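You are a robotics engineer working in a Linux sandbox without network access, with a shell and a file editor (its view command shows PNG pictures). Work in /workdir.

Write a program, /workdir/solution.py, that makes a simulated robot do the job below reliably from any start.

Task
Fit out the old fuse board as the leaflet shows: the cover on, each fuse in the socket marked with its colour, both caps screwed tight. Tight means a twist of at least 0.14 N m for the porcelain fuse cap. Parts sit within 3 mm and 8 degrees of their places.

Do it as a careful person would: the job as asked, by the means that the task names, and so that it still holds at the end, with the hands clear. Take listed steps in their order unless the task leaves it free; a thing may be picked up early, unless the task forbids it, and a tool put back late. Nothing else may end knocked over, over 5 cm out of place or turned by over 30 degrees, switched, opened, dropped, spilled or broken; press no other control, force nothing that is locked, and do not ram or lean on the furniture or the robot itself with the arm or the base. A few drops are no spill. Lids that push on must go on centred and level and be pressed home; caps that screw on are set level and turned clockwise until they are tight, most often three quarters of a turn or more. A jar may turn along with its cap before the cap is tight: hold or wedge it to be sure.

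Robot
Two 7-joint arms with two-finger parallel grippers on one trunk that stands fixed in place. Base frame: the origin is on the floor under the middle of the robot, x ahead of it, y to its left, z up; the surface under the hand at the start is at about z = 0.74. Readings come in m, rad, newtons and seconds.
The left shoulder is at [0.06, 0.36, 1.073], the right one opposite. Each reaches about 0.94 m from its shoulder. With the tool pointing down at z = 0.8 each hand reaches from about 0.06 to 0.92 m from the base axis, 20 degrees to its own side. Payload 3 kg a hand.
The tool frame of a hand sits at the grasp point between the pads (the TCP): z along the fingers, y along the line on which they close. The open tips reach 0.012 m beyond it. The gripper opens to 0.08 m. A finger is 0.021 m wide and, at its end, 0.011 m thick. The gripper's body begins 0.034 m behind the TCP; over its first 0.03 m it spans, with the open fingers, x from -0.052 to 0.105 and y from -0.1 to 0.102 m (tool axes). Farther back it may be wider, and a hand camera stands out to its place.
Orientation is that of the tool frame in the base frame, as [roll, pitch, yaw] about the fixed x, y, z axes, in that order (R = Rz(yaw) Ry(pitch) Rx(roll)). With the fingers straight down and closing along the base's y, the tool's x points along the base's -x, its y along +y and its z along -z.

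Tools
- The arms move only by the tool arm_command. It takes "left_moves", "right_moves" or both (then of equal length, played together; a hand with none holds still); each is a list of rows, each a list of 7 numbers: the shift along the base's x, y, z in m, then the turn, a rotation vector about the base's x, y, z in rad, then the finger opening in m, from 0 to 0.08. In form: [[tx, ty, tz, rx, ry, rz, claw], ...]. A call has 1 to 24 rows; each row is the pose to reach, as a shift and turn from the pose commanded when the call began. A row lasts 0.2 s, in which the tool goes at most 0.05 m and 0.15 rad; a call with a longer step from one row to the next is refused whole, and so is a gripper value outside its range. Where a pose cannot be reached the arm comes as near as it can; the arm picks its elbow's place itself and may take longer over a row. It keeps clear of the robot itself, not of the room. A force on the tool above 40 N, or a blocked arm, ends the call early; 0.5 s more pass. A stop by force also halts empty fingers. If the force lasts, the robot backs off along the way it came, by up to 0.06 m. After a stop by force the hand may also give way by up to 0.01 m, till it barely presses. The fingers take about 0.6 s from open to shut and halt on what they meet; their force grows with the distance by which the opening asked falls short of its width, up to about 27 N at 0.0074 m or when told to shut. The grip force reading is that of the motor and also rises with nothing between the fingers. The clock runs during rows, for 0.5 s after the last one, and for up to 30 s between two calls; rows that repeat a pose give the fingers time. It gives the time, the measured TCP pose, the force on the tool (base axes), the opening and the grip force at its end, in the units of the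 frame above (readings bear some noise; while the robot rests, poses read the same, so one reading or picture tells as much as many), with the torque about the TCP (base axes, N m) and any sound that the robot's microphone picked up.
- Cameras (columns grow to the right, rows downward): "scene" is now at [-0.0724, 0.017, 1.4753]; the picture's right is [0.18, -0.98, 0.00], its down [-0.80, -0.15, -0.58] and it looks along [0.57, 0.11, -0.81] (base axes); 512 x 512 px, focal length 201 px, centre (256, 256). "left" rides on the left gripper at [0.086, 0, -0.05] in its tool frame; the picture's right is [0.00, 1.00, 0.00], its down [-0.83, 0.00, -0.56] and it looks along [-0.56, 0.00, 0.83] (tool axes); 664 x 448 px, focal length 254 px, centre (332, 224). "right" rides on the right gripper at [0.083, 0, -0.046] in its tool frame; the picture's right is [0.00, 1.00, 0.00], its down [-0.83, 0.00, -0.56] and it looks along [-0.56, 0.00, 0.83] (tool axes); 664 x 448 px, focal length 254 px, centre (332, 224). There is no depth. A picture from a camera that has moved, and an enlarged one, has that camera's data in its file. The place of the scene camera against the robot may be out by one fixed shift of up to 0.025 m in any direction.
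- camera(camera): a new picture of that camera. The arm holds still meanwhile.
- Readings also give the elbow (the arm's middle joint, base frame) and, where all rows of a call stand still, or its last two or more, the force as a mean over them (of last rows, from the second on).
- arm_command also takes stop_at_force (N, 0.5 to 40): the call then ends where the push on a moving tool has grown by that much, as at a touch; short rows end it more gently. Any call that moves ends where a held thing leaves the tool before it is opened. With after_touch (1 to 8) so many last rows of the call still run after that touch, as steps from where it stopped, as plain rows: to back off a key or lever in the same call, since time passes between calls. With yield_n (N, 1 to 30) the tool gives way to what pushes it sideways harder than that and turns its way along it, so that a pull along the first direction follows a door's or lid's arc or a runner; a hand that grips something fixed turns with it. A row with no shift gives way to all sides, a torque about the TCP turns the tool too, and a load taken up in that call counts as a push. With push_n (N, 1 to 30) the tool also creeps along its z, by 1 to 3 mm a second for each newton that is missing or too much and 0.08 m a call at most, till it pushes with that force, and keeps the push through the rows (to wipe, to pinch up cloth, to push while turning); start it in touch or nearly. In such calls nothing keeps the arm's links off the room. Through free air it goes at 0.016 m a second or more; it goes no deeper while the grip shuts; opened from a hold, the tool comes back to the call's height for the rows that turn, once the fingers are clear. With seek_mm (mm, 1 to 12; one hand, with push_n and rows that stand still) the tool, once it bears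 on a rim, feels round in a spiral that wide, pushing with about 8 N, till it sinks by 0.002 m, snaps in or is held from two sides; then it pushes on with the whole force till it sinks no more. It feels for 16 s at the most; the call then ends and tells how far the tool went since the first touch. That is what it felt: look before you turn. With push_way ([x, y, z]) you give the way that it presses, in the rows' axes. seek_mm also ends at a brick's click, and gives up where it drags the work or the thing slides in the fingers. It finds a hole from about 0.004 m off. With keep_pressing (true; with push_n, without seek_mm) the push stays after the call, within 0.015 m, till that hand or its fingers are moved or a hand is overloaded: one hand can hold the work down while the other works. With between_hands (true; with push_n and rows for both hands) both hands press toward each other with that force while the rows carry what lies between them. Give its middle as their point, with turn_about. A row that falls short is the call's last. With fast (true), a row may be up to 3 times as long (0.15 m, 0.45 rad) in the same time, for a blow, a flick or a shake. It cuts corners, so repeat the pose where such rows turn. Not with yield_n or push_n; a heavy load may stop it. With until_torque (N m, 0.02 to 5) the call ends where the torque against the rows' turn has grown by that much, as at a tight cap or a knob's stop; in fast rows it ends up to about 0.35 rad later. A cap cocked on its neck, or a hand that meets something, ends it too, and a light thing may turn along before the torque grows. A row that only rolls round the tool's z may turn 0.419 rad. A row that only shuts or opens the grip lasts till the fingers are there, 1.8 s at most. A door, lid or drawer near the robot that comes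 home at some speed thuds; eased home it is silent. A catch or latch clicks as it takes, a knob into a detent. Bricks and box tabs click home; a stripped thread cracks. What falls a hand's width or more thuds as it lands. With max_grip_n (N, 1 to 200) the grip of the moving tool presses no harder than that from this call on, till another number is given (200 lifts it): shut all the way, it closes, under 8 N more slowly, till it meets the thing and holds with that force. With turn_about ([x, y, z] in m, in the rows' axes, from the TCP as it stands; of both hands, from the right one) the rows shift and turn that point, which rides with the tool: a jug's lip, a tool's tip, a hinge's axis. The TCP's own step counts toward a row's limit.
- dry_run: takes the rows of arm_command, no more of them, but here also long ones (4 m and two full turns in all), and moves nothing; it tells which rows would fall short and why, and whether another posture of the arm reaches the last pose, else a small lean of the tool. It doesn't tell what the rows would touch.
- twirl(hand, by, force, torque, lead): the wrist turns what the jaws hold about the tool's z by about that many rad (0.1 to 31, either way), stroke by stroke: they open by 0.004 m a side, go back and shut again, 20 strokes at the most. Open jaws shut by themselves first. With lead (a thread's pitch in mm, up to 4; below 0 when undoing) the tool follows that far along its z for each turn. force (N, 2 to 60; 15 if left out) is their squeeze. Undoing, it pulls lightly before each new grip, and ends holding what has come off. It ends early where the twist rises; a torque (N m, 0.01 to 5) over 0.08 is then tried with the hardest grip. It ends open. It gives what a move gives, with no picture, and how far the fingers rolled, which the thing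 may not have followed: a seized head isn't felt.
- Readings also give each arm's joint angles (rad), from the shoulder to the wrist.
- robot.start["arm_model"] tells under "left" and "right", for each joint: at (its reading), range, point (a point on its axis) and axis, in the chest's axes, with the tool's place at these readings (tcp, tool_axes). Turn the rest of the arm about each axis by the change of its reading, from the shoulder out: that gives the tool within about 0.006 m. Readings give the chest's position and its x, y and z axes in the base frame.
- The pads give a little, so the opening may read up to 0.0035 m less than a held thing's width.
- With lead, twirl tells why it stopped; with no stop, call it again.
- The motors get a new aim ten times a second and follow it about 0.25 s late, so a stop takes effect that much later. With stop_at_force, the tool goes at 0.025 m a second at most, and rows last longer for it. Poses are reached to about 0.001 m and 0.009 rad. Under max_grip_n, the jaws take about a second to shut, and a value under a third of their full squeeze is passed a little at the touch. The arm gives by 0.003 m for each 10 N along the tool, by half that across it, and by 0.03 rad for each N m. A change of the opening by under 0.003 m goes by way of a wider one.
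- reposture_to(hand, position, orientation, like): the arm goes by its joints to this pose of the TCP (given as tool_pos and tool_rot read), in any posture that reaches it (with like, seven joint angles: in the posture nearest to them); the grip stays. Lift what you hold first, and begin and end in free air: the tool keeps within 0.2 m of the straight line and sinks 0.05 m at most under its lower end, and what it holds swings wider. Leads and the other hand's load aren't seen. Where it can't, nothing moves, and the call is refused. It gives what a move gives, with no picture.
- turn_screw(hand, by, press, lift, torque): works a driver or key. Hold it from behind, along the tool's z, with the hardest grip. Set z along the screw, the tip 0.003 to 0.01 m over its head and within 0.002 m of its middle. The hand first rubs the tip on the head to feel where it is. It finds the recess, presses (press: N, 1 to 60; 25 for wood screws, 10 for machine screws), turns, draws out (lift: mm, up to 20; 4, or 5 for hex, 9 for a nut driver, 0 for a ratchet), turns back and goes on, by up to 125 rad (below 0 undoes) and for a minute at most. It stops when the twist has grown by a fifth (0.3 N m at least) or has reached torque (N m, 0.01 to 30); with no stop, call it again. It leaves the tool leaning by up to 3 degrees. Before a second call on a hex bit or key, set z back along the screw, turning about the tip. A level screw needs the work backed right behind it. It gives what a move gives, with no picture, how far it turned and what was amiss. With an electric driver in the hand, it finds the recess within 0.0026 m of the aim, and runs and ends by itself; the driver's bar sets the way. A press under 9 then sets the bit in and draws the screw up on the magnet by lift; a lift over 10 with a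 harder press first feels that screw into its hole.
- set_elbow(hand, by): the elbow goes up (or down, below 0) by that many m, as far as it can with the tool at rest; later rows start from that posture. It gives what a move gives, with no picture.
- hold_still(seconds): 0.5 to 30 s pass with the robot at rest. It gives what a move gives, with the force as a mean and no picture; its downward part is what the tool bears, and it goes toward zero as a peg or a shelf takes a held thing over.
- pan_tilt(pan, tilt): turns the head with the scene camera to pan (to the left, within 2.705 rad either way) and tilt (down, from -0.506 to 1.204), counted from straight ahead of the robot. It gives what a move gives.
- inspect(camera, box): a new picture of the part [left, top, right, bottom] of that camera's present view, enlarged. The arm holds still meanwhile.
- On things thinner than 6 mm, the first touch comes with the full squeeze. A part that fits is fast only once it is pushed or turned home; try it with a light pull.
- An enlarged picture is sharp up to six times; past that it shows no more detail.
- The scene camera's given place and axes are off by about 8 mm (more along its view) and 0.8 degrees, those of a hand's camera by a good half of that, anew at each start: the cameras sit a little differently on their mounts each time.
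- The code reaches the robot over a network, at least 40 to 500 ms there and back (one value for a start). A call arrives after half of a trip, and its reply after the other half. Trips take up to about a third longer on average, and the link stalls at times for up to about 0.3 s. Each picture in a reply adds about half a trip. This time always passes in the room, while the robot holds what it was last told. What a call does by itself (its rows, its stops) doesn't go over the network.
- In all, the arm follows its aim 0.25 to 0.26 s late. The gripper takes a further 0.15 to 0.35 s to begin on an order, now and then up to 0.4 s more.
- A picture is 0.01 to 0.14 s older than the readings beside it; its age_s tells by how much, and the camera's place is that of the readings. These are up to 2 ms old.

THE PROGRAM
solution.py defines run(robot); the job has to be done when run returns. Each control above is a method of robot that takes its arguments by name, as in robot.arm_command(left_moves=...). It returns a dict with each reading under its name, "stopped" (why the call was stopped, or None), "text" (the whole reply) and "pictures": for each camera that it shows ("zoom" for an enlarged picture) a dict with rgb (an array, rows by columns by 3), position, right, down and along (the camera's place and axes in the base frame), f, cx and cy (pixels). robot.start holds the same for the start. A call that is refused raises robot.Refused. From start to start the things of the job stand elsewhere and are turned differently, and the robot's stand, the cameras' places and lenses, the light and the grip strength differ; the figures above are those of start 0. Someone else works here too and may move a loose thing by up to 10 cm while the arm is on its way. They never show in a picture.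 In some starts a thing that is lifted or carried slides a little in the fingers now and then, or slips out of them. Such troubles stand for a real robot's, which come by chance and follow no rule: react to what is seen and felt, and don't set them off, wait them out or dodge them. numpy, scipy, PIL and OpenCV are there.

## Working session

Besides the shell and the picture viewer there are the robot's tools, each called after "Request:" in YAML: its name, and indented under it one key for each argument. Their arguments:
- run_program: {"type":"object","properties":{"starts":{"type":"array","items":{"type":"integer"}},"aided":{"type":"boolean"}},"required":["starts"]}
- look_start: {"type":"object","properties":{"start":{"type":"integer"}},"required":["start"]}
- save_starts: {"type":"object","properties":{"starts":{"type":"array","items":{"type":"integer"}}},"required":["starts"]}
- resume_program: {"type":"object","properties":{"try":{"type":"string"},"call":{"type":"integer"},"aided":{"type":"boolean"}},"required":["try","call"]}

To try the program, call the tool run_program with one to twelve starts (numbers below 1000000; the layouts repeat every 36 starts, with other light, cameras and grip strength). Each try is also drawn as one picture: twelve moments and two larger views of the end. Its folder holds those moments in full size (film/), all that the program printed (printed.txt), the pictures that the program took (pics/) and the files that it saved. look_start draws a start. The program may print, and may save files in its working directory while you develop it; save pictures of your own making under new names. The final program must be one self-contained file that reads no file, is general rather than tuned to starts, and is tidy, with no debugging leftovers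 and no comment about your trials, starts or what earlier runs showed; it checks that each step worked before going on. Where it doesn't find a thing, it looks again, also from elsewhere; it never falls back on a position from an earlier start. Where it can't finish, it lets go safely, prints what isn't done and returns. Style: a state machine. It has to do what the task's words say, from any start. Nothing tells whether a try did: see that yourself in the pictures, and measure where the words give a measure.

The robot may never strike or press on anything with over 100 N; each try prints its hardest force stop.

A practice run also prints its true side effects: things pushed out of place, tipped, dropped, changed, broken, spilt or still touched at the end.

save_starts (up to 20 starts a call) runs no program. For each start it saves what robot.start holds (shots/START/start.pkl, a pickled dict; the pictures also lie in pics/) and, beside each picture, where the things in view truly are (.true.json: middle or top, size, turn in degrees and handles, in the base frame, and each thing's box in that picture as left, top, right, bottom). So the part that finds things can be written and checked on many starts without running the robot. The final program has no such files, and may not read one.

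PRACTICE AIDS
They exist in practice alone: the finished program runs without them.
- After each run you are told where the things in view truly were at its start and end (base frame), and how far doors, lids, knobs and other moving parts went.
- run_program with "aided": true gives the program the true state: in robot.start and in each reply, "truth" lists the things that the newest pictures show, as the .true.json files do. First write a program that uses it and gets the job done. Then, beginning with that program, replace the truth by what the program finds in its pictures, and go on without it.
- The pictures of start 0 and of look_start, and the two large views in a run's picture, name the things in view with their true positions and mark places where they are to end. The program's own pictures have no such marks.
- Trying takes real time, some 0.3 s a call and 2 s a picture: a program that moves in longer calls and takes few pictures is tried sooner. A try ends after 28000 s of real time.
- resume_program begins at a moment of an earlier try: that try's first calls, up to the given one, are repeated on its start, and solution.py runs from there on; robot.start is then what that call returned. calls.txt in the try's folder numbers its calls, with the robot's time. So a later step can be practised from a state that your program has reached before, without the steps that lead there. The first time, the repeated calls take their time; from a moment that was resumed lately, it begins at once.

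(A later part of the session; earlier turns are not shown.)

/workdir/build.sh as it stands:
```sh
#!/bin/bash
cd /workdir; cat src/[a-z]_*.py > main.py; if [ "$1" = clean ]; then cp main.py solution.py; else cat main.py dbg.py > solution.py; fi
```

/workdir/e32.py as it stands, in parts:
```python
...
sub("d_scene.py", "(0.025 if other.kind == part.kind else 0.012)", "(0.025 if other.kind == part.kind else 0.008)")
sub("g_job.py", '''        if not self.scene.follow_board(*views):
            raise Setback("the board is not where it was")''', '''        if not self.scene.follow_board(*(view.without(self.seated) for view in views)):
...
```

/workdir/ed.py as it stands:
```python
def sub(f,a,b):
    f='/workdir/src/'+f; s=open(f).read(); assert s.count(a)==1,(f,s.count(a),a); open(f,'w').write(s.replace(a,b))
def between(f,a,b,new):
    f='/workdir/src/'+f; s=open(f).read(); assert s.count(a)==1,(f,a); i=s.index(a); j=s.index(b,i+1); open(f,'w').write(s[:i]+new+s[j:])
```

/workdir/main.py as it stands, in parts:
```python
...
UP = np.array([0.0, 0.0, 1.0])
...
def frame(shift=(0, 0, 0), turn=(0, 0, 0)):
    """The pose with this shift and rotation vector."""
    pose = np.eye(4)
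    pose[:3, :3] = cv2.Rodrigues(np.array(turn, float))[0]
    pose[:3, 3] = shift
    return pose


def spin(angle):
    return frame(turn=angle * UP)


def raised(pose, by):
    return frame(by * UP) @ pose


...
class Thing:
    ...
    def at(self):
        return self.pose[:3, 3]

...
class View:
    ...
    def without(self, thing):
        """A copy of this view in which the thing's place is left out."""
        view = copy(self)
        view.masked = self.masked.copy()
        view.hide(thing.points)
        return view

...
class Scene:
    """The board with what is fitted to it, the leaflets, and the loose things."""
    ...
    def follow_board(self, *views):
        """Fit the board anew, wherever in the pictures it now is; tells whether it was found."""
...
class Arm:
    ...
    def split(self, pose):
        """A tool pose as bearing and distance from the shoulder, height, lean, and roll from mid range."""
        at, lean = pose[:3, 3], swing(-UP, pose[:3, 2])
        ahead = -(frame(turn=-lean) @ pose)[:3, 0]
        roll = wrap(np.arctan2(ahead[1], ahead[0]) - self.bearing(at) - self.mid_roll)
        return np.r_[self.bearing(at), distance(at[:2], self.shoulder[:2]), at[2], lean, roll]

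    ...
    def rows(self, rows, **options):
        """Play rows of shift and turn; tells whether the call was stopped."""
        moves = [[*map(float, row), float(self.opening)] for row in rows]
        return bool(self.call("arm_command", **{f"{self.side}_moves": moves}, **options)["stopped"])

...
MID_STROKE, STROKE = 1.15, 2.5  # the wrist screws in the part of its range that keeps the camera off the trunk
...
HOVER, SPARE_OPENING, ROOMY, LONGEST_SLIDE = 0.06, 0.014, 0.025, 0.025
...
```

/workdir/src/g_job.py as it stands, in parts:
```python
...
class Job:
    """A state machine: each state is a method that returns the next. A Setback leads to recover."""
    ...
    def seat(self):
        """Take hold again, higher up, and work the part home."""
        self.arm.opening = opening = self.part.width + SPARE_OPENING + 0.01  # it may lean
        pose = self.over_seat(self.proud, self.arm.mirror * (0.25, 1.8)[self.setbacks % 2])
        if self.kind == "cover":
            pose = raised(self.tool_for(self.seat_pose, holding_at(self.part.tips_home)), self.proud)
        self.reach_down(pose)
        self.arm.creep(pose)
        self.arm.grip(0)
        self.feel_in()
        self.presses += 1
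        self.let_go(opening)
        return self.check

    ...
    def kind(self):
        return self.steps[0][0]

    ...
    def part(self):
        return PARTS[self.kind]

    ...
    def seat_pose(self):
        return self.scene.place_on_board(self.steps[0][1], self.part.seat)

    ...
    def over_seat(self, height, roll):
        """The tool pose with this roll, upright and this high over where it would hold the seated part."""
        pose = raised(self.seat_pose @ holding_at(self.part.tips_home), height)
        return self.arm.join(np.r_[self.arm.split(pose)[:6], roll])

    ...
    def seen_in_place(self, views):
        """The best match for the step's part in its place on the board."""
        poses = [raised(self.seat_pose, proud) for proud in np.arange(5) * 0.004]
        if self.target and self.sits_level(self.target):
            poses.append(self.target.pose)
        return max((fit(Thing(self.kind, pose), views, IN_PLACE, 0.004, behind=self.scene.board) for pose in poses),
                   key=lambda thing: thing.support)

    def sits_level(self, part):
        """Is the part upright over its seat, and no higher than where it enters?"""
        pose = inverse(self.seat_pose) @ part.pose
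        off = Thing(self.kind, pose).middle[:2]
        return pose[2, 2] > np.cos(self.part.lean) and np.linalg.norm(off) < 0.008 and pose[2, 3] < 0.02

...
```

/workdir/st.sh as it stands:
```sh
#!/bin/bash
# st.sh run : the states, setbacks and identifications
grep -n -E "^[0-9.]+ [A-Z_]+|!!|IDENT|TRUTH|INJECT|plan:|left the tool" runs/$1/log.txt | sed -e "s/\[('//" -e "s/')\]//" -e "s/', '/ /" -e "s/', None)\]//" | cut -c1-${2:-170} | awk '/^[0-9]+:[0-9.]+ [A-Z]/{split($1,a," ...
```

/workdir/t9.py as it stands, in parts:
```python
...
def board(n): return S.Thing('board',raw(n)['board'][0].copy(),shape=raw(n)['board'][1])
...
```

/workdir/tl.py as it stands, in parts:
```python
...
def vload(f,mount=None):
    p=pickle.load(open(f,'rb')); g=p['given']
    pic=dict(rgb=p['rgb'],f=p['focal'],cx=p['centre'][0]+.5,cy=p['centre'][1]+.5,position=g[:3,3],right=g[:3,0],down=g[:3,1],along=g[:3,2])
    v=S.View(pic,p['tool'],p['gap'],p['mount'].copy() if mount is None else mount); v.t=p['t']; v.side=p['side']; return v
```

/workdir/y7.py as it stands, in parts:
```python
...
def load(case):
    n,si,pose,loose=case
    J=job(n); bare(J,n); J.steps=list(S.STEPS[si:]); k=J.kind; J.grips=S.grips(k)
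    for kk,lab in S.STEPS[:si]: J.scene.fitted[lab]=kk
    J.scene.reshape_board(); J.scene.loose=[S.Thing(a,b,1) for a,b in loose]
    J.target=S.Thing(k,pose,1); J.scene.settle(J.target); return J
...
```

Request:
run_program:
  starts: [216,217,218,219,220,221,222,223,224,225,226,227]

```text
start 216: the program ran to its end; ended at 546 s after 282 calls; force stops 0; side effects: none; picture: runs/046_start216/film.png
truly, at the start (base frame, m): slate fuse board middle [0.603, -0.035, 0.771], turned 59.0 degrees; two-hole fuse cover middle [0.843, -0.325, 0.758], turned 37.0 degrees; red bottle fuse middle [0.588, 0.13, 0.765], turned 88.0 degrees; green bottle fuse middle [0.695, -0.154, 0.765], turned 7.0 degrees; porcelain fuse cap middle [0.659, 0.245, 0.756], turned -138.0 degrees; porcelain fuse cap middle [0.741, -0.119, 0.756], turned -88.0 degrees; blue bottle fuse middle [0.449, 0.088, 0.771], turned 135.0 degrees; wooden fuse stand middle [0.449, 0.088, 0.753], turned -45.0 degrees; fuse board leaflet middle [0.926, 0.12, 0.873], turned -48.0 degrees
truly, at the end (base frame, m): slate fuse board middle [0.603, -0.034, 0.771], turned 59.0 degrees; two-hole fuse cover middle [0.589, -0.027, 0.779], turned 58.0 degrees; red bottle fuse middle [0.605, 0.0, 0.794], turned 59.0 degrees; green bottle fuse middle [0.573, -0.052, 0.794], turned 22.0 degrees; porcelain fuse cap middle [0.573, -0.052, 0.809], turned 17.0 degrees; porcelain fuse cap middle [0.605, 0.001, 0.809], turned 112.0 degrees; blue bottle fuse middle [0.449, 0.088, 0.771], turned 135.0 degrees; wooden fuse stand middle [0.449, 0.088, 0.753], turned -45.0 degrees; fuse board leaflet middle [0.926, 0.12, 0.873], turned -48.0 degrees
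Setback in approach: the cover is not where it was seen
The board is fitted out.

start 217: the program ran to its end; ended at 575 s after 280 calls; force stops 0; side effects: none; picture: runs/046_start217/film.png
truly, at the start (base frame, m): slate fuse board middle [0.635, -0.02, 0.771], turned -83.0 degrees; two-hole fuse cover middle [0.81, -0.173, 0.758], turned -44.0 degrees; red bottle fuse middle [0.511, 0.099, 0.765], turned -59.0 degrees; green bottle fuse middle [0.578, 0.141, 0.765], turned -47.0 degrees; porcelain fuse cap middle [0.431, 0.004, 0.756], turned -47.0 degrees; porcelain fuse cap middle [0.747, 0.074, 0.756], turned -39.0 degrees; fuse board leaflet middle [0.824, 0.25, 0.873], turned -32.0 degrees; blue bottle fuse middle [0.449, 0.088, 0.771], turned 135.0 degrees; wooden fuse stand middle [0.449, 0.088, 0.753], turned -45.0 degrees
truly, at the end (base frame, m): slate fuse board middle [0.634, -0.021, 0.771], turned -84.0 degrees; two-hole fuse cover middle [0.65, -0.02, 0.779], turned -84.0 degrees; red bottle fuse middle [0.654, -0.051, 0.794], turned 160.0 degrees; green bottle fuse middle [0.647, 0.011, 0.794], turned -50.0 degrees; porcelain fuse cap middle [0.653, -0.05, 0.809], turned -155.0 degrees; porcelain fuse cap middle [0.647, 0.011, 0.809], turned -132.0 degrees; blue bottle fuse middle [0.449, 0.088, 0.771], turned 135.0 degrees; wooden fuse stand middle [0.449, 0.088, 0.753], turned -45.0 degrees; fuse board leaflet middle [0.824, 0.25, 0.873], turned -32.0 degrees
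The board is fitted out.

start 218: the program ran to its end; ended at 548 s after 255 calls; force stops 0; side effects: none; picture: runs/046_start218/film.png
truly, at the start (base frame, m): slate fuse board middle [0.345, -0.446, 0.771], turned -64.0 degrees; two-hole fuse cover middle [0.356, -0.682, 0.758], turned -167.0 degrees; red bottle fuse middle [0.41, -0.197, 0.765], turned -140.0 degrees; green bottle fuse middle [0.483, -0.447, 0.765], turned -163.0 degrees; porcelain fuse cap middle [0.447, -0.273, 0.756], turned -28.0 degrees; porcelain fuse cap middle [0.524, -0.599, 0.756], turned 49.0 degrees; blue bottle fuse middle [0.33, -0.205, 0.771], turned 90.0 degrees; wooden fuse stand middle [0.33, -0.205, 0.753], turned -90.0 degrees; fuse board leaflet middle [0.721, -0.413, 0.873], turned -96.0 degrees
truly, at the end (base frame, m): slate fuse board middle [0.343, -0.441, 0.771], turned -63.0 degrees; two-hole fuse cover middle [0.356, -0.433, 0.779], turned -63.0 degrees; red bottle fuse middle [0.371, -0.462, 0.794], turned 126.0 degrees; green bottle fuse middle [0.343, -0.406, 0.794], turned -150.0 degrees; porcelain fuse cap middle [0.371, -0.461, 0.808], turned 163.0 degrees; porcelain fuse cap middle [0.343, -0.406, 0.809], turned -100.0 degrees; blue bottle fuse middle [0.33, -0.205, 0.771], turned 90.0 degrees; wooden fuse stand middle [0.33, -0.205, 0.753], turned -90.0 degrees; fuse board leaflet middle [0.721, -0.413, 0.873], turned -96.0 degrees
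The board is fitted out.

start 219: the program ran to its end; ended at 486 s after 269 calls; force stops 0; side effects: none; picture: runs/046_start219/film.png
truly, at the start (base frame, m): slate fuse board middle [0.567, -0.161, 0.771], turned 143.0 degrees; two-hole fuse cover middle [0.529, -0.355, 0.758], turned -40.0 degrees; red bottle fuse middle [0.511, 0.035, 0.765], turned 173.0 degrees; green bottle fuse middle [0.402, -0.145, 0.765], turned 102.0 degrees; porcelain fuse cap middle [0.625, 0.163, 0.756], turned -15.0 degrees; porcelain fuse cap middle [0.398, -0.235, 0.756], turned 150.0 degrees; blue bottle fuse middle [0.48, 0.145, 0.771], turned 90.0 degrees; wooden fuse stand middle [0.48, 0.145, 0.753], turned -90.0 degrees; fuse board leaflet middle [0.85, -0.077, 0.873], turned -85.0 degrees
truly, at the end (base frame, m): slate fuse board middle [0.567, -0.16, 0.771], turned 144.0 degrees; two-hole fuse cover middle [0.558, -0.172, 0.779], turned -36.0 degrees; red bottle fuse middle [0.532, -0.154, 0.794], turned 78.0 degrees; green bottle fuse middle [0.583, -0.191, 0.794], turned 40.0 degrees; porcelain fuse cap middle [0.532, -0.154, 0.809], turned 59.0 degrees; porcelain fuse cap middle [0.583, -0.191, 0.809], turned -28.0 degrees; fuse board leaflet middle [0.85, -0.077, 0.873], turned -85.0 degrees; blue bottle fuse middle [0.48, 0.145, 0.771], turned 90.0 degrees; wooden fuse stand middle [0.48, 0.145, 0.753], turned -90.0 degrees
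The board is fitted out.

start 220: the program ran to its end; ended at 502 s after 236 calls; force stops 0; side effects: none; picture: runs/046_start220/film.png
truly, at the start (base frame, m): slate fuse board middle [0.682, -0.05, 0.771], turned 16.0 degrees; two-hole fuse cover middle [0.813, -0.208, 0.758], turned 130.0 degrees; red bottle fuse middle [0.675, 0.182, 0.765], turned 114.0 degrees; green bottle fuse middle [0.514, 0.179, 0.765], turned 147.0 degrees; porcelain fuse cap middle [0.595, 0.189, 0.756], turned -83.0 degrees; porcelain fuse cap middle [0.876, -0.088, 0.756], turned -179.0 degrees; blue bottle fuse middle [0.52, 0.088, 0.771], turned 135.0 degrees; wooden fuse stand middle [0.52, 0.088, 0.753], turned -45.0 degrees; fuse board leaflet middle [0.939, 0.206, 0.873], turned -60.0 degrees
truly, at the end (base frame, m): slate fuse board middle [0.682, -0.049, 0.771], turned 16.0 degrees; two-hole fuse cover middle [0.678, -0.033, 0.779], turned 17.0 degrees; red bottle fuse middle [0.707, -0.025, 0.794], turned -3.0 degrees; green bottle fuse middle [0.647, -0.043, 0.794], turned 158.0 degrees; porcelain fuse cap middle [0.647, -0.043, 0.809], turned 95.0 degrees; porcelain fuse cap middle [0.707, -0.025, 0.809], turned -116.0 degrees; blue bottle fuse middle [0.52, 0.088, 0.771], turned 135.0 degrees; wooden fuse stand middle [0.52, 0.088, 0.753], turned -45.0 degrees; fuse board leaflet middle [0.939, 0.206, 0.873], turned -60.0 degrees
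The board is fitted out.

start 221: the program ran to its end; ended at 629 s after 297 calls; force stops 0; side effects: none; picture: runs/046_start221/film.png
truly, at the start (base frame, m): slate fuse board middle [0.653, -0.14, 0.771], turned -22.0 degrees; two-hole fuse cover middle [0.915, -0.282, 0.758], turned 40.0 degrees; red bottle fuse middle [0.623, 0.133, 0.765], turned 126.0 degrees; green bottle fuse middle [0.421, 0.104, 0.765], turned 24.0 degrees; porcelain fuse cap middle [0.63, 0.059, 0.756], turned -75.0 degrees; porcelain fuse cap middle [0.744, -0.02, 0.756], turned 135.0 degrees; blue bottle fuse middle [0.484, -0.018, 0.771], turned 135.0 degrees; wooden fuse stand middle [0.484, -0.018, 0.753], turned -45.0 degrees
truly, at the end (base frame, m): slate fuse board middle [0.652, -0.139, 0.771], turned -22.0 degrees; two-hole fuse cover middle [0.657, -0.124, 0.779], turned -22.0 degrees; red bottle fuse middle [0.686, -0.136, 0.794], turned 137.0 degrees; green bottle fuse middle [0.629, -0.113, 0.794], turned -22.0 degrees; porcelain fuse cap middle [0.629, -0.113, 0.809], turned 28.0 degrees; porcelain fuse cap middle [0.686, -0.136, 0.809], turned -35.0 degrees; fuse board leaflet middle [0.928, -0.005, 0.873], turned -48.0 degrees; blue bottle fuse middle [0.484, -0.018, 0.771], turned 135.0 degrees; wooden fuse stand middle [0.484, -0.018, 0.753], turned -45.0 degrees
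Setback in check: the green fuse is not in its place
The board is fitted out.

start 222: the program ran to its end; ended at 535 s after 281 calls; force stops 0; side effects: none; picture: runs/046_start222/film.png
truly, at the start (base frame, m): slate fuse board middle [0.711, -0.112, 0.771], turned -66.0 degrees; two-hole fuse cover middle [0.811, -0.316, 0.758], turned 45.0 degrees; red bottle fuse middle [0.707, 0.136, 0.765], turned -48.0 degrees; green bottle fuse middle [0.531, 0.138, 0.765], turned 123.0 degrees; porcelain fuse cap middle [0.492, -0.039, 0.756], turned 158.0 degrees; porcelain fuse cap middle [0.822, 0.01, 0.756], turned -180.0 degrees; blue bottle fuse middle [0.52, 0.018, 0.771], turned 135.0 degrees; wooden fuse stand middle [0.52, 0.018, 0.753], turned -45.0 degrees
truly, at the end (base frame, m): slate fuse board middle [0.712, -0.114, 0.771], turned -66.0 degrees; two-hole fuse cover middle [0.727, -0.108, 0.779], turned 115.0 degrees; red bottle fuse middle [0.739, -0.136, 0.794], turned -54.0 degrees; green bottle fuse middle [0.714, -0.079, 0.794], turned 72.0 degrees; porcelain fuse cap middle [0.74, -0.136, 0.809], turned -6.0 degrees; porcelain fuse cap middle [0.714, -0.079, 0.809], turned -138.0 degrees; blue bottle fuse middle [0.52, 0.018, 0.771], turned 135.0 degrees; fuse board leaflet middle [0.92, 0.143, 0.873], turned -48.0 degrees; wooden fuse stand middle [0.52, 0.018, 0.753], turned -45.0 degrees
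Setback in approach: the cover is not where it was seen
Setback in carry: the cover is not in the fingers
The board is fitted out.

start 223: the program ran to its end; ended at 448 s after 245 calls; force stops 0; side effects: none; picture: runs/046_start223/film.png
truly, at the start (base frame, m): slate fuse board middle [0.724, -0.123, 0.771], turned -103.0 degrees; two-hole fuse cover middle [0.822, -0.364, 0.758], turned -81.0 degrees; red bottle fuse middle [0.657, -0.283, 0.765], turned 146.0 degrees; green bottle fuse middle [0.568, 0.085, 0.765], turned -35.0 degrees; porcelain fuse cap middle [0.655, 0.084, 0.756], turned -140.0 degrees; porcelain fuse cap middle [0.919, -0.255, 0.756], turned -22.0 degrees; blue bottle fuse middle [0.484, -0.018, 0.771], turned 135.0 degrees; wooden fuse stand middle [0.484, -0.018, 0.753], turned -45.0 degrees; fuse board leaflet middle [0.85, 0.097, 0.873], turned -46.0 degrees
truly, at the end (base frame, m): slate fuse board middle [0.725, -0.124, 0.771], turned -103.0 degrees; two-hole fuse cover middle [0.74, -0.128, 0.779], turned -103.0 degrees; red bottle fuse middle [0.733, -0.158, 0.794], turned 147.0 degrees; green bottle fuse middle [0.748, -0.097, 0.794], turned -63.0 degrees; porcelain fuse cap middle [0.733, -0.158, 0.809], turned 62.0 degrees; porcelain fuse cap middle [0.748, -0.097, 0.809], turned 62.0 degrees; fuse board leaflet middle [0.85, 0.097, 0.873], turned -46.0 degrees; blue bottle fuse middle [0.484, -0.018, 0.771], turned 135.0 degrees; wooden fuse stand middle [0.484, -0.018, 0.753], turned -45.0 degrees
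The board is fitted out.

start 224: the program ran to its end; ended at 637 s after 295 calls; force stops 0; side effects: none; picture: runs/046_start224/film.png
truly, at the start (base frame, m): slate fuse board middle [0.455, -0.17, 0.771], turned 89.0 degrees; two-hole fuse cover middle [0.454, -0.458, 0.758], turned -81.0 degrees; red bottle fuse middle [0.445, 0.016, 0.765], turned 36.0 degrees; green bottle fuse middle [0.334, -0.07, 0.765], turned -95.0 degrees; porcelain fuse cap middle [0.522, 0.129, 0.756], turned -4.0 degrees; porcelain fuse cap middle [0.509, -0.326, 0.756], turned 155.0 degrees; blue bottle fuse middle [0.38, 0.045, 0.771], turned 90.0 degrees; fuse board leaflet middle [0.764, -0.222, 0.873], turned -88.0 degrees; wooden fuse stand middle [0.38, 0.045, 0.753], turned -90.0 degrees
truly, at the end (base frame, m): slate fuse board middle [0.454, -0.17, 0.771], turned 89.0 degrees; two-hole fuse cover middle [0.438, -0.169, 0.779], turned -91.0 degrees; red bottle fuse middle [0.438, -0.139, 0.794], turned -8.0 degrees; green bottle fuse middle [0.437, -0.201, 0.794], turned -109.0 degrees; porcelain fuse cap middle [0.438, -0.139, 0.808], turned 145.0 degrees; porcelain fuse cap middle [0.437, -0.2, 0.809], turned -25.0 degrees; blue bottle fuse middle [0.38, 0.045, 0.771], turned 90.0 degrees; wooden fuse stand middle [0.38, 0.045, 0.753], turned -90.0 degrees; fuse board leaflet middle [0.764, -0.222, 0.873], turned -88.0 degrees
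Setback in check: the green fuse is not in its place
The board is fitted out.

start 225: the program ran to its end; ended at 754 s after 319 calls; force stops 0; side effects: none; picture: runs/046_start225/film.png
truly, at the start (base frame, m): slate fuse board middle [0.725, -0.118, 0.771], turned -40.0 degrees; two-hole fuse cover middle [0.888, -0.264, 0.758], turned -89.0 degrees; red bottle fuse middle [0.618, 0.02, 0.765], turned -151.0 degrees; green bottle fuse middle [0.647, -0.2, 0.765], turned -155.0 degrees; porcelain fuse cap middle [0.531, 0.024, 0.756], turned -62.0 degrees; porcelain fuse cap middle [0.679, -0.267, 0.756], turned -67.0 degrees; blue bottle fuse middle [0.484, -0.018, 0.771], turned 135.0 degrees; wooden fuse stand middle [0.484, -0.018, 0.753], turned -45.0 degrees
truly, at the end (base frame, m): slate fuse board middle [0.725, -0.118, 0.771], turned -40.0 degrees; two-hole fuse cover middle [0.736, -0.105, 0.779], turned -40.0 degrees; red bottle fuse middle [0.759, -0.125, 0.794], turned -135.0 degrees; green bottle fuse middle [0.711, -0.086, 0.794], turned -171.0 degrees; porcelain fuse cap middle [0.759, -0.125, 0.809], turned 31.0 degrees; porcelain fuse cap middle [0.711, -0.085, 0.809], turned 126.0 degrees; fuse board leaflet middle [0.946, 0.052, 0.873], turned -56.0 degrees; blue bottle fuse middle [0.484, -0.018, 0.771], turned 135.0 degrees; wooden fuse stand middle [0.484, -0.018, 0.753], turned -45.0 degrees
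Setback in approach: the cover is not where it was seen
The board is fitted out.

start 226: the program ran to its end; ended at 444 s after 240 calls; force stops 0; side effects: none; picture: runs/046_start226/film.png
truly, at the start (base frame, m): slate fuse board middle [0.443, -0.633, 0.771], turned -94.0 degrees; two-hole fuse cover middle [0.298, -0.548, 0.758], turned -117.0 degrees; red bottle fuse middle [0.246, -0.344, 0.765], turned -145.0 degrees; green bottle fuse middle [0.336, -0.394, 0.765], turned 75.0 degrees; porcelain fuse cap middle [0.42, -0.27, 0.756], turned 71.0 degrees; porcelain fuse cap middle [0.439, -0.482, 0.756], turned 85.0 degrees; blue bottle fuse middle [0.33, -0.205, 0.771], turned 90.0 degrees; fuse board leaflet middle [0.725, -0.437, 0.873], turned -103.0 degrees; wooden fuse stand middle [0.33, -0.205, 0.753], turned -90.0 degrees
truly, at the end (base frame, m): slate fuse board middle [0.443, -0.633, 0.771], turned -94.0 degrees; two-hole fuse cover middle [0.46, -0.635, 0.779], turned -94.0 degrees; red bottle fuse middle [0.457, -0.665, 0.794], turned 44.0 degrees; green bottle fuse middle [0.461, -0.604, 0.794], turned 55.0 degrees; porcelain fuse cap middle [0.457, -0.666, 0.809], turned -172.0 degrees; porcelain fuse cap middle [0.461, -0.604, 0.809], turned 1.0 degrees; fuse board leaflet middle [0.725, -0.437, 0.873], turned -103.0 degrees
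The board is fitted out.

start 227: the program ran to its end; ended at 609 s after 289 calls; force stops 0; side effects: none; picture: runs/046_start227/film.png
truly, at the start (base frame, m): slate fuse board middle [0.452, -0.161, 0.771], turned -96.0 degrees; two-hole fuse cover middle [0.405, -0.424, 0.758], turned -75.0 degrees; red bottle fuse middle [0.54, 0.001, 0.765], turned 49.0 degrees; green bottle fuse middle [0.497, 0.001, 0.765], turned -5.0 degrees; porcelain fuse cap middle [0.508, 0.128, 0.756], turned -34.0 degrees; porcelain fuse cap middle [0.573, -0.242, 0.756], turned -88.0 degrees; fuse board leaflet middle [0.726, -0.173, 0.873], turned -86.0 degrees; blue bottle fuse middle [0.38, 0.045, 0.771], turned 90.0 degrees; wooden fuse stand middle [0.38, 0.045, 0.753], turned -90.0 degrees
truly, at the end (base frame, m): slate fuse board middle [0.451, -0.161, 0.771], turned -96.0 degrees; two-hole fuse cover middle [0.467, -0.163, 0.779], turned -96.0 degrees; red bottle fuse middle [0.463, -0.194, 0.794], turned 94.0 degrees; green bottle fuse middle [0.47, -0.132, 0.794], turned 34.0 degrees; porcelain fuse cap middle [0.47, -0.132, 0.809], turned 127.0 degrees; porcelain fuse cap middle [0.463, -0.194, 0.809], turned 147.0 degrees; fuse board leaflet middle [0.726, -0.173, 0.873], turned -86.0 degrees; blue bottle fuse middle [0.38, 0.045, 0.771], turned 90.0 degrees; wooden fuse stand middle [0.38, 0.045, 0.753], turned -90.0 degrees
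The board is fitted out.
```

```bash
cd /workdir; cat > sq.sh <<'EOF'
#!/bin/bash
for s in "$@"; do echo "== $s"; ./st.sh $s 130 | sed -e 's/plan: cost \([0-9.]*\) \([a-z]*\).*spot None/{\1 \2}/' -e 's/plan: cost \([0-9.]*\) \([a-z]*\).*spot \(.*\)/{\1 \2 via \3}/' | tr '\n' ' ' | sed -e 's/  */ /g' -e 's/[0-9]*:CHOOSE [0-9]*:PREPARE//g' -e 's/[0-9]*:APPROACH [0-9]*:GRASP [0-9]*:CARRY [0-9]*:INSERT/./g' -e 's/[0-9]*:CHECK [0-9]*:NEXT_STEP/|/g' | fold -w 230; echo; done
EOF
chmod +x sq.sh; ./sq.sh 046_start2{16,17,18,19,21,22,24,25,27}
```

```text
== 046_start216
1:FIND_BOARD 4:SURVEY  {0.80 right} 28:APPROACH !! Setback('the cover is not where it was seen') 34:RECOVER 38:SEARCH IDENTIFY v12 at [ 0.892 -0.39 0.752] -> score 0.75 support 313 middle [ 0.889 -0.389 0.757] z-axis [ 0.01 -0.004
 1. ] 62:PREPARE {1.33 right} . |  {0.14 right} . |  {0.27 right} . 205:CHECK 215:SEAT |  {0.51 left} 243:SURVEY 264:PREPARE {0.09 left} . 303:CHECK 313:TIGHTEN |  {0.72 right} . 413:CHECK 423:TIGHTEN | 481:FINISH 
== 046_start217
1:FIND_BOARD 3:SURVEY  {0.69 right} . |  {0.13 right} . 117:CHECK 127:SEAT |  {0.54 right} . |  {0.72 left} 207:SURVEY 228:PREPARE {0.52 left} . 268:CHECK 278:TIGHTEN |  {0.46 left} 356:APPROACH 362:GRASP 372:CARRY 375:CARRY 385:I
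NSERT 392:CHECK 402:TIGHTEN | 462:FINISH 
== 046_start218
1:FIND_BOARD 4:SURVEY  {0.70 right} . |  {0.42 right} . |  {0.25 right} . |  {0.34 right} . 225:CHECK 235:TIGHTEN |  {0.20 right} . 339:CHECK 349:TIGHTEN | 417:FINISH 
== 046_start219
1:FIND_BOARD 5:SURVEY  {0.78 right} . |  {0.14 right} . 120:CHECK 130:SEAT 138:CHECK 149:SEAT |  {0.27 right} . 209:CHECK 219:SEAT |  {0.12 right} . 279:CHECK 289:TIGHTEN |  {0.29 right} . 387:CHECK 397:TIGHTEN | 457:FINISH 
== 046_start221
1:FIND_BOARD 5:SURVEY  {1.37 right} . |  {0.11 right} . 119:CHECK !! Setback('the green fuse is not in its place') 130:RECOVER 133:SEARCH IDENTIFY v23 at [ 0.628 -0.117 0.802] -> score 0.98 support 164 middle [ 0.631 -0.117 0.801]
 z-axis [ 0.044 -0.227 0.973 161:CHECK 172:SEAT 180:CHECK 191:SEAT |  {0.20 right} . 253:CHECK 263:SEAT |  {0.14 right} . 322:CHECK 332:TIGHTEN |  {1.97 right} . 432:CHECK 442:TIGHTEN | 504:FINISH 
== 046_start222
1:FIND_BOARD 3:SURVEY  {0.62 right} 27:APPROACH !! Setback('the cover is not where it was seen') 33:RECOVER 37:SEARCH IDENTIFY v12 at [ 0.91 -0.333 0.752] -> score 0.85 support 432 middle [ 0.91 -0.332 0.757] z-axis [ 0.013 -0.006
 1. ] 61:PREPARE {2.51 right} 63:APPROACH 71:GRASP 81:CARRY !! Setback('the cover is not in the fingers') 83:RECOVER 87:SEARCH IDENTIFY v20 at [ 0.889 -0.348 0.752] -> score 0.82 support 387 middle [ 0.89 -0.348 0.757] z-axis [ 0.
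011 -0.005 1. 109:PREPARE {1.90 right} . |  {0.12 right} . |  {0.49 right} . |  {1.43 right} . 303:CHECK 313:TIGHTEN |  {0.73 right} . 415:CHECK 425:TIGHTEN | 485:FINISH 
== 046_start224
1:FIND_BOARD 6:SURVEY  {0.67 right} . |  {0.15 right} . 124:CHECK !! Setback('the green fuse is not in its place') 135:RECOVER 138:SEARCH IDENTIFY v24 at [ 0.436 -0.201 0.802] -> score 1.00 support 191 middle [ 0.437 -0.202 0.801]
 z-axis [-0.173 -0.173 0.97 168:CHECK 179:SEAT 187:CHECK 198:SEAT |  {0.88 right} . 258:CHECK 268:SEAT |  {0.13 right} . 328:CHECK 338:TIGHTEN |  {0.31 right} . 438:CHECK 448:TIGHTEN | 502:FINISH 
== 046_start225
1:FIND_BOARD 5:SURVEY  {2.44 right via [ 0.85 -0.39 0.74]} 29:APPROACH !! Setback('the cover is not where it was seen') 35:RECOVER 39:SEARCH IDENTIFY v12 at [ 0.919 -0.21 0.752] -> score 0.71 support 262 middle [ 0.918 -0.206 0.75
7] z-axis [0.018 0.003 1. ] ti 61:PREPARE {3.40 right via [0.55 0.15 0.74]} 64:APPROACH 74:GRASP 84:CARRY 86:PUT_DOWN 99:SEARCH IDENTIFY v21 at [0.55 0.156 0.762] -> score 0.72 support 293 middle [0.55 0.151 0.757] z-axis [-0.009 
0.017 1. ] tilt 123:PREPARE {0.77 right} . |  {0.12 right} . 215:CHECK 225:SEAT |  {0.18 right} . |  {0.12 right} . 335:CHECK 345:TIGHTEN | 401:CHOOSE 402:SEARCH IDENTIFY v55 at [ 0.781 -0.132 0.802] -> score 0.83 support 15 middl
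e [ 0.765 -0.125 0.787] z-axis [-0.411 0.032 0.911] IDENTIFY v58 at [ 0.742 -0.126 0.822] -> score 0.28 support -39 middle [ 0.749 -0.125 0.799] z-axis [-0.174 -0.181 0.968 IDENTIFY v61 at [0.529 0.024 0.77 ] -> score 0.74 support
 120 middle [0.53 0.024 0.756] z-axis [-0.01 0.009 1. ] tilt 449:PREPARE {0.89 right} . 490:CHECK 500:TIGHTEN | 558:FINISH 
== 046_start227
1:FIND_BOARD 6:SURVEY  {0.67 right} . |  {0.54 right} . 125:CHECK 135:SEAT |  {0.25 right} . 195:CHECK 205:SEAT |  {0.12 right} . 265:CHECK 275:TIGHTEN | 337:CHOOSE 338:SEARCH IDENTIFY v42 at [ 0.577 -0.24 0.762] -> score 0.89 sup
port 196 middle [ 0.573 -0.242 0.756] z-axis [ 0.026 -0.004 1. 363:PREPARE {1.01 right} . 404:CHECK 414:TIGHTEN | 478:FINISH 
```

```bash
cd /workdir; cut -c1-330 runs/046_start219/log.txt | sed -n 110,160p | sed -e 's/arm_command //' -e 's/^      / /' | grep -v -E "score 0.[0-4]"; cut -c1-330 runs/046_start224/log.txt | sed -n 168,208p | sed -e 's/arm_command //' -e 's/^      / /' | grep -v -E "score 0.[0-4]"
```

```text
100.6 INSERT [('green fuse', 'green')]
 103.0 1 rows {'stop_at_force': 4} pos [0.5801, -0.1909, 0.8452] gap 0.0201 F [-0.3, 1.0, 0.5] Tz 0.00 W0.4  
 104.6 5 rows {'stop_at_force': 4} pos [0.5823, -0.1899, 0.8387] gap 0.0201 F [0.5, 0.0, 0.0] Tz -0.01 W0.3  
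 106.4 6 rows {'stop_at_force': 4} pos [0.5833, -0.1919, 0.8306] gap 0.0201 F [-1.1, 0.3, -0.3] Tz 0.02 W0.3  
 107.9 5 rows {'stop_at_force': 4} pos [0.583, -0.1909, 0.8228] gap 0.0201 F [-0.2, -0.8, 0.1] Tz -0.03 W0.3  
 109.5 5 rows {'stop_at_force': 4} pos [0.5833, -0.1918, 0.8161] gap 0.0201 F [0.6, -0.6, -1.1] Tz -0.02 W0.3  
 110.5 1 rows  pos [0.5835, -0.1917, 0.8163] gap 0.0352 F [0.6, -0.5, 0.5] Tz 0.03 W0.3  
 111.9 4 rows  pos [0.5839, -0.191, 0.8765] gap 0.0352 F [-0.8, 1.4, -0.1] Tz -0.01 W0.4  
111.9 CHECK [('green fuse', 'green')]
 113.5 3 rows  pos [0.5832, -0.1921, 0.8757] gap 0.0352 F [-0.2, 0.0, 0.8] Tz 0.03 W0.3  
    v018 whole
 117.0 10 rows  pos [0.5829, -0.192, 0.877] gap 0.0352 F [-0.8, 0.2, 0.2] Tz -0.01 W0.1  
    v019 whole
 fit[<genexpr>] green fuse score 0.64 at [0.5872, -0.1926, 0.7731] moved [ 4.2 -0.6  4.1] tilt 12.5
 fit[<genexpr>] green fuse score 0.97 at [0.5863, -0.1905, 0.7742] moved [3.3 1.5 1.2] tilt 12.9
 fit[<genexpr>] green fuse score 0.99 at [0.5864, -0.1907, 0.7743] moved [ 3.4  1.3 -2.7] tilt 12.9
 fit[<genexpr>] green fuse score 0.57 at [0.5909, -0.1924, 0.7785] moved [ 7.9 -0.4 -2.5] tilt 13.6
117.0 SEAT [('green fuse', 'green')]
 119.4 1 rows  pos [0.5838, -0.1921, 0.8806] gap 0.0449 F [0.0, -0.8, -0.8] Tz 0.04 W0.1  
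 122.2 2 rows {'stop_at_force': 4} pos [0.5828, -0.1902, 0.8241] gap 0.0449 F [0.7, -0.1, 0.5] Tz -0.01 W0.1  
 123.4 3 rows {'stop_at_force': 4} pos [0.5828, -0.1926, 0.8209] gap 0.0449 F [-0.3, -1.6, -0.4] Tz 0.03 W0.1  
 125.1 1 rows  pos [0.5832, -0.1933, 0.8213] gap 0.0199 F [-1.0, -2.4, 0.9] Tz 0.03 W0.1  
 131.0 4 rows {'push_n': 6, 'seek_mm': 3, 'push_way': [0, 0, -1]} pos [0.5827, -0.1933, 0.821] gap 0.0196 F [-0.1, -0.7, 0.5] Tz -0.01 W0.1 stopped in row 4 (right hand): it sank and bears again, or is held from two sides; the com the right tool went since the first touch: [-0.0005, 0.0, -0.0002]
 132.2 1 rows  pos [0.5827, -0.1934, 0.8209] gap 0.0458 F [0.6, 0.6, 0.2] Tz -0.01 W0.1  
 133.6 4 rows  pos [0.582, -0.1954, 0.8808] gap 0.0458 F [0.2, -0.5, -0.3] Tz 0.02 W0.1  
133.6 CHECK [('green fuse', 'green')]
 137.2 11 rows  pos [0.5831, -0.1915, 0.8752] gap 0.0458 F [0.3, -0.4, -0.5] Tz 0.01 W0.3  
    v020 whole
 140.9 11 rows  pos [0.583, -0.1911, 0.8775] gap 0.0458 F [-0.6, -0.7, 0.2] Tz 0.01 W0.1  
    v021 whole
 fit[<genexpr>] green fuse score 0.69 at [0.5851, -0.1932, 0.7736] moved [ 2.3 -1.3  4.6] tilt 10.5
 fit[<genexpr>] green fuse score 0.97 at [0.5864, -0.1921, 0.7742] moved [ 3.5 -0.1  1.2] tilt 12.4
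 fit[<genexpr>] green fuse score 0.98 at [0.5863, -0.192, 0.7743] moved [ 3.5 -0.  -2.7] tilt 12.4
 fit[<genexpr>] green fuse score 0.61 at [0.5883, -0.1924, 0.7769] moved [ 5.5 -0.5 -4.1] tilt 12.3
 fit[<genexpr>] green fuse score 0.59 at [0.5905, -0.1926, 0.7789] moved [ 7.7 -0.7 -6.1] tilt 13.0
 fit[<genexpr>] green fuse score 0.97 at [0.5865, -0.192, 0.7743] moved [ 0.1 -1.3 -0. ] tilt 12.6
140.9 SEAT [('green fuse', 'green')]
 145.8 12 rows  pos [0.5824, -0.1921, 0.8799] gap 0.0458 F [-0.1, -0.2, 0.5] Tz 0.03 W0.3  
 148.6 2 rows {'stop_at_force': 4} pos [0.5842, -0.1916, 0.8258] gap 0.0458 F [-0.2, -0.8, 0.3] Tz 0.01 W0.3  
 149.9 4 rows {'stop_at_force': 4} pos [0.581, -0.1916, 0.8209] gap 0.0458 F [-0.4, -0.2, -0.5] Tz 0.03 W0.3  
 151.6 1 rows  pos [0.5815, -0.192, 0.8206] gap 0.0198 F [-1.2, 0.9, 0.1] Tz 0.01 W0.3  
 157.2 4 rows {'push_n': 6, 'seek_mm': 3, 'push_way': [0, 0, -1]} pos [0.5833, -0.1924, 0.8189] gap 0.0198 F [-0.1, -0.7, -0.7] Tz 0.00 W0.3 stopped in row 4 (right hand): it sank and bears again, or is held from two sides; the com the right tool went since the first touch: [0.0015, -0.0004, -0.0003]
 158.4 1 rows  pos [0.5834, -0.1923, 0.819] gap 0.0458 F [-0.3, 0.1, -0.6] Tz -0.01 W0.3  
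 159.8 4 rows  pos [0.5834, -0.1912, 0.8793] gap 0.0458 F [0.3, -0.6, -0.2] Tz 0.01 W0.3  
159.8 CHECK [('green fuse', 'green')]
 160.8 1 rows  pos [0.5829, -0.1926, 0.8755] gap 0.0458 F [-0.1, 0.4, -0.2] Tz 0.03 W0.3  
    v022 whole
 164.5 12 rows  pos [0.5835, -0.1926, 0.8763] gap 0.0458 F [0.4, 0.3, 0.8] Tz -0.02 W0.1  
189.7 CHECK [('green fuse', 'green')]
 199.2 17 rows  pos [0.4397, -0.202, 0.8755] gap 0.0799 F [-0.2, -0.5, -0.8] Tz 0.01 W0.0  
    v027 whole
 202.9 10 rows  pos [0.4386, -0.2003, 0.876] gap 0.0799 F [0.6, -0.5, -0.7] Tz -0.03 W0.0  
    v028 whole
 fit[<genexpr>] green fuse score 0.66 at [0.4417, -0.2008, 0.7735] moved [ 2.5 -0.3 -3.5] tilt 10.0
 fit[<genexpr>] green fuse score 0.93 at [0.4415, -0.1978, 0.7737] moved [-0.2 -0.3  0.1] tilt 13.4
202.9 SEAT [('green fuse', 'green')]
 207.7 12 rows  pos [0.4387, -0.2007, 0.8809] gap 0.0462 F [-0.4, -0.5, 0.0] Tz -0.01 W-0.0  
 210.7 2 rows {'stop_at_force': 4} pos [0.439, -0.2002, 0.8247] gap 0.0462 F [0.2, -0.9, 0.8] Tz -0.04 W-0.0  
 212.1 3 rows {'stop_at_force': 4} pos [0.4396, -0.2004, 0.8205] gap 0.0462 F [-0.2, -0.3, -0.1] Tz 0.00 W-0.0  
 214.0 1 rows  pos [0.4394, -0.2004, 0.8205] gap 0.0200 F [1.5, 0.1, -0.6] Tz 0.03 W-0.0  
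 219.9 4 rows {'push_n': 6, 'seek_mm': 3, 'push_way': [0, 0, -1]} pos [0.4396, -0.2009, 0.8204] gap 0.0200 F [0.3, 0.6, -0.2] Tz -0.01 W-0.0 stopped in row 4 (right hand): it sank and bears again, or is held from two sides; the com the right tool went since the first touch: [0.0001, -0.0005, 0.0]
 221.5 1 rows  pos [0.4396, -0.2009, 0.8204] gap 0.0460 F [0.0, 0.8, 0.2] Tz -0.01 W-0.0  
 223.1 4 rows  pos [0.4403, -0.2004, 0.8791] gap 0.0460 F [-0.1, -0.1, 0.4] Tz -0.01 W-0.0  
223.1 CHECK [('green fuse', 'green')]
 224.6 2 rows  pos [0.439, -0.2012, 0.8763] gap 0.0460 F [0.7, 0.5, 0.6] Tz -0.01 W-0.0  
    v029 whole
 228.5 10 rows  pos [0.4388, -0.2004, 0.8767] gap 0.0460 F [0.2, -0.6, -0.1] Tz 0.02 W-0.0  
    v030 whole
 fit[<genexpr>] green fuse score 0.92 at [0.4389, -0.197, 0.7735] moved [-0.4  3.3  4.5] tilt 12.8
 fit[<genexpr>] green fuse score 0.83 at [0.4409, -0.1968, 0.7733] moved [1.6 3.5 0.3] tilt 13.2
 fit[<genexpr>] green fuse score 0.94 at [0.4392, -0.1966, 0.7736] moved [-2.3  1.3 -0.1] tilt 13.4
228.5 SEAT [('green fuse', 'green')]
 230.9 1 rows  pos [0.439, -0.2003, 0.881] gap 0.0460 F [0.0, 0.1, 0.4] Tz 0.00 W-0.0  
 234.0 2 rows {'stop_at_force': 4} pos [0.4408, -0.2005, 0.8253] gap 0.0460 F [0.5, 0.0, -0.5] Tz -0.01 W-0.0  
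 235.6 4 rows {'stop_at_force': 4} pos [0.4382, -0.2007, 0.819] gap 0.0460 F [-0.6, 0.7, 0.0] Tz 0.00 W-0.0  
 237.6 1 rows  pos [0.4381, -0.2009, 0.8189] gap 0.0200 F [-0.6, -1.1, 0.1] Tz 0.00 W-0.0  
 252.9 4 rows {'push_n': 6, 'seek_mm': 3, 'push_way': [0, 0, -1]} pos [0.4387, -0.2027, 0.8168] gap 0.0200 F [0.6, 0.8, -0.6] Tz 0.04 W-0.1 stopped in row 4 (right hand): it sank and bears again, or is held from two sides; the com the right tool went since the first touch: [0.0004, -0.0022, -0.0003]
 254.3 1 rows  pos [0.4387, -0.2028, 0.8168] gap 0.0462 F [-0.8, 1.0, 0.5] Tz -0.02 W-0.1  
 255.9 4 rows  pos [0.4404, -0.2059, 0.8763] gap 0.0462 F [0.3, -0.4, -0.5] Tz 0.01 W-0.1  
255.9 CHECK [('green fuse', 'green')]
 259.7 11 rows  pos [0.4387, -0.1999, 0.8753] gap 0.0462 F [-0.2, -0.1, -0.1] Tz 0.02 W-0.2  
    v031 whole
```

```bash
cd /workdir; cat > e33.py <<'EOF'
from ed import sub
sub("g_job.py", '''        """Take hold again, higher up, and work the part home."""
        self.arm.opening = opening = self.part.width + SPARE_OPENING + 0.01  # it may lean
        pose = self.over_seat(self.proud, self.arm.mirror * (0.25, 1.8)[self.setbacks % 2])
''', '''        """Take hold again, higher up and so that the fingers right it if it leans, and work the part home."""
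        self.arm.opening = opening = self.part.width + SPARE_OPENING + 0.01
        rolls = self.arm.mirror * MID_STROKE + STROKE * np.linspace(-0.5, 0.5, 9)
        pose = max((self.over_seat(self.proud, roll) for roll in rolls),
                   key=lambda pose: abs(pose[:2, 1] @ self.target.pose[:2, 2]))
''')
sub("g_job.py", '''        """The best match for the step's part in its place on the board."""
        poses = [raised(self.seat_pose, proud) for proud in np.arange(5) * 0.004]
''', '''        """The best match for the step's part in its place on the board, be it home, proud or leaning."""
        poses = [raised(self.seat_pose, proud) for proud in np.arange(5) * 0.004]
        leans = [0.65 * self.part.lean * spin(turn)[:3, 0] for turn in np.arange(6) * np.pi / 3]
        poses += [self.seat_pose @ frame(0.02 * UP, lean) @ frame(-0.015 * UP) for lean in leans]
''')
EOF
python3 e33.py; ./build.sh; export OMP_NUM_THREADS=1 OPENBLAS_NUM_THREADS=1; cat > z8.py <<'EOF'
import sys,re,glob,os,collections
from tl import *
R=collections.defaultdict(list)
for run in sorted(glob.glob('runs/046_*')+glob.glob('runs/045_*')):
    blocks=[]
    for l in open(run+'/log.txt'):
        m=re.match(r'^[0-9.]+ ([A-Z_]+) (.*)',l)
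        if m: blocks.append([m.group(1),[],m.group(2)])
        m=re.match(r'\s+v(\d+) ',l)
        if m: blocks[-1][1].append(int(m.group(1)))
    for i,(name,ns,step) in enumerate(blocks):
        if name!='CHECK' or len(ns)<2: continue
        vs=[vload(f'{run}/v{n:03d}.pkl') for n in ns]; p=pickle.load(open(f'{run}/v{ns[0]:03d}.pkl','rb')); B=S.Thing('board',p['board'][0],shape=p['board'][1])
        j=S.Job.__new__(S.Job); j.steps=p['step']; j.scene=sc=S.Scene(B); sc.labels=tuple([m for m,_ in B.shape if m in('green','red')][:2]); j.target=None
        sc.follow_board(*(v.without(j.seated) for v in vs))
        t0=time.process_time(); t=j.seen_in_place(vs); dt=time.process_time()-t0
        R[j.kind.split()[-1],blocks[i+1][0]].append((t.score,np.degrees(np.arccos(min(1,t.pose[2,2]))),(t.at[2]-j.seat_pose[2,3])*1000,j.sits_level(t),dt))
for k,v in sorted(R.items()):
    v=np.array(v); print(k,len(v),'min',v.min(0),'max',v.max(0))
EOF
python3 z8.py
```

```text
('cap', 'NEXT_STEP') 45 min [ 0.7   0.33 -1.86  1.    0.61] max [0.94 6.4  0.1  1.   1.28]
('cap', 'RECOVER') 7 min [ 0.77  0.72 -1.52  1.    0.61] max [0.92 5.49 7.47 1.   0.98]
('cap', 'TIGHTEN') 48 min [0.83 0.3  7.46 1.   0.61] max [0.98 6.45 9.08 1.   1.21]
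('cover', 'NEXT_STEP') 24 min [ 0.68  0.36 -1.62  1.    0.63] max [0.94 1.88 0.16 1.   1.23]
('fuse', 'NEXT_STEP') 48 min [ 0.92  0.16 -1.1   1.    0.6 ] max [1.   4.09 0.45 1.   1.22]
('fuse', 'RECOVER') 2 min [ 0.91 13.51  4.08  1.    0.95] max [ 0.98 14.49  4.7   1.    1.08]
('fuse', 'SEAT') 22 min [0.89 6.06 2.47 1.   0.61] max [ 0.99 14.43  5.31  1.    1.13]
```

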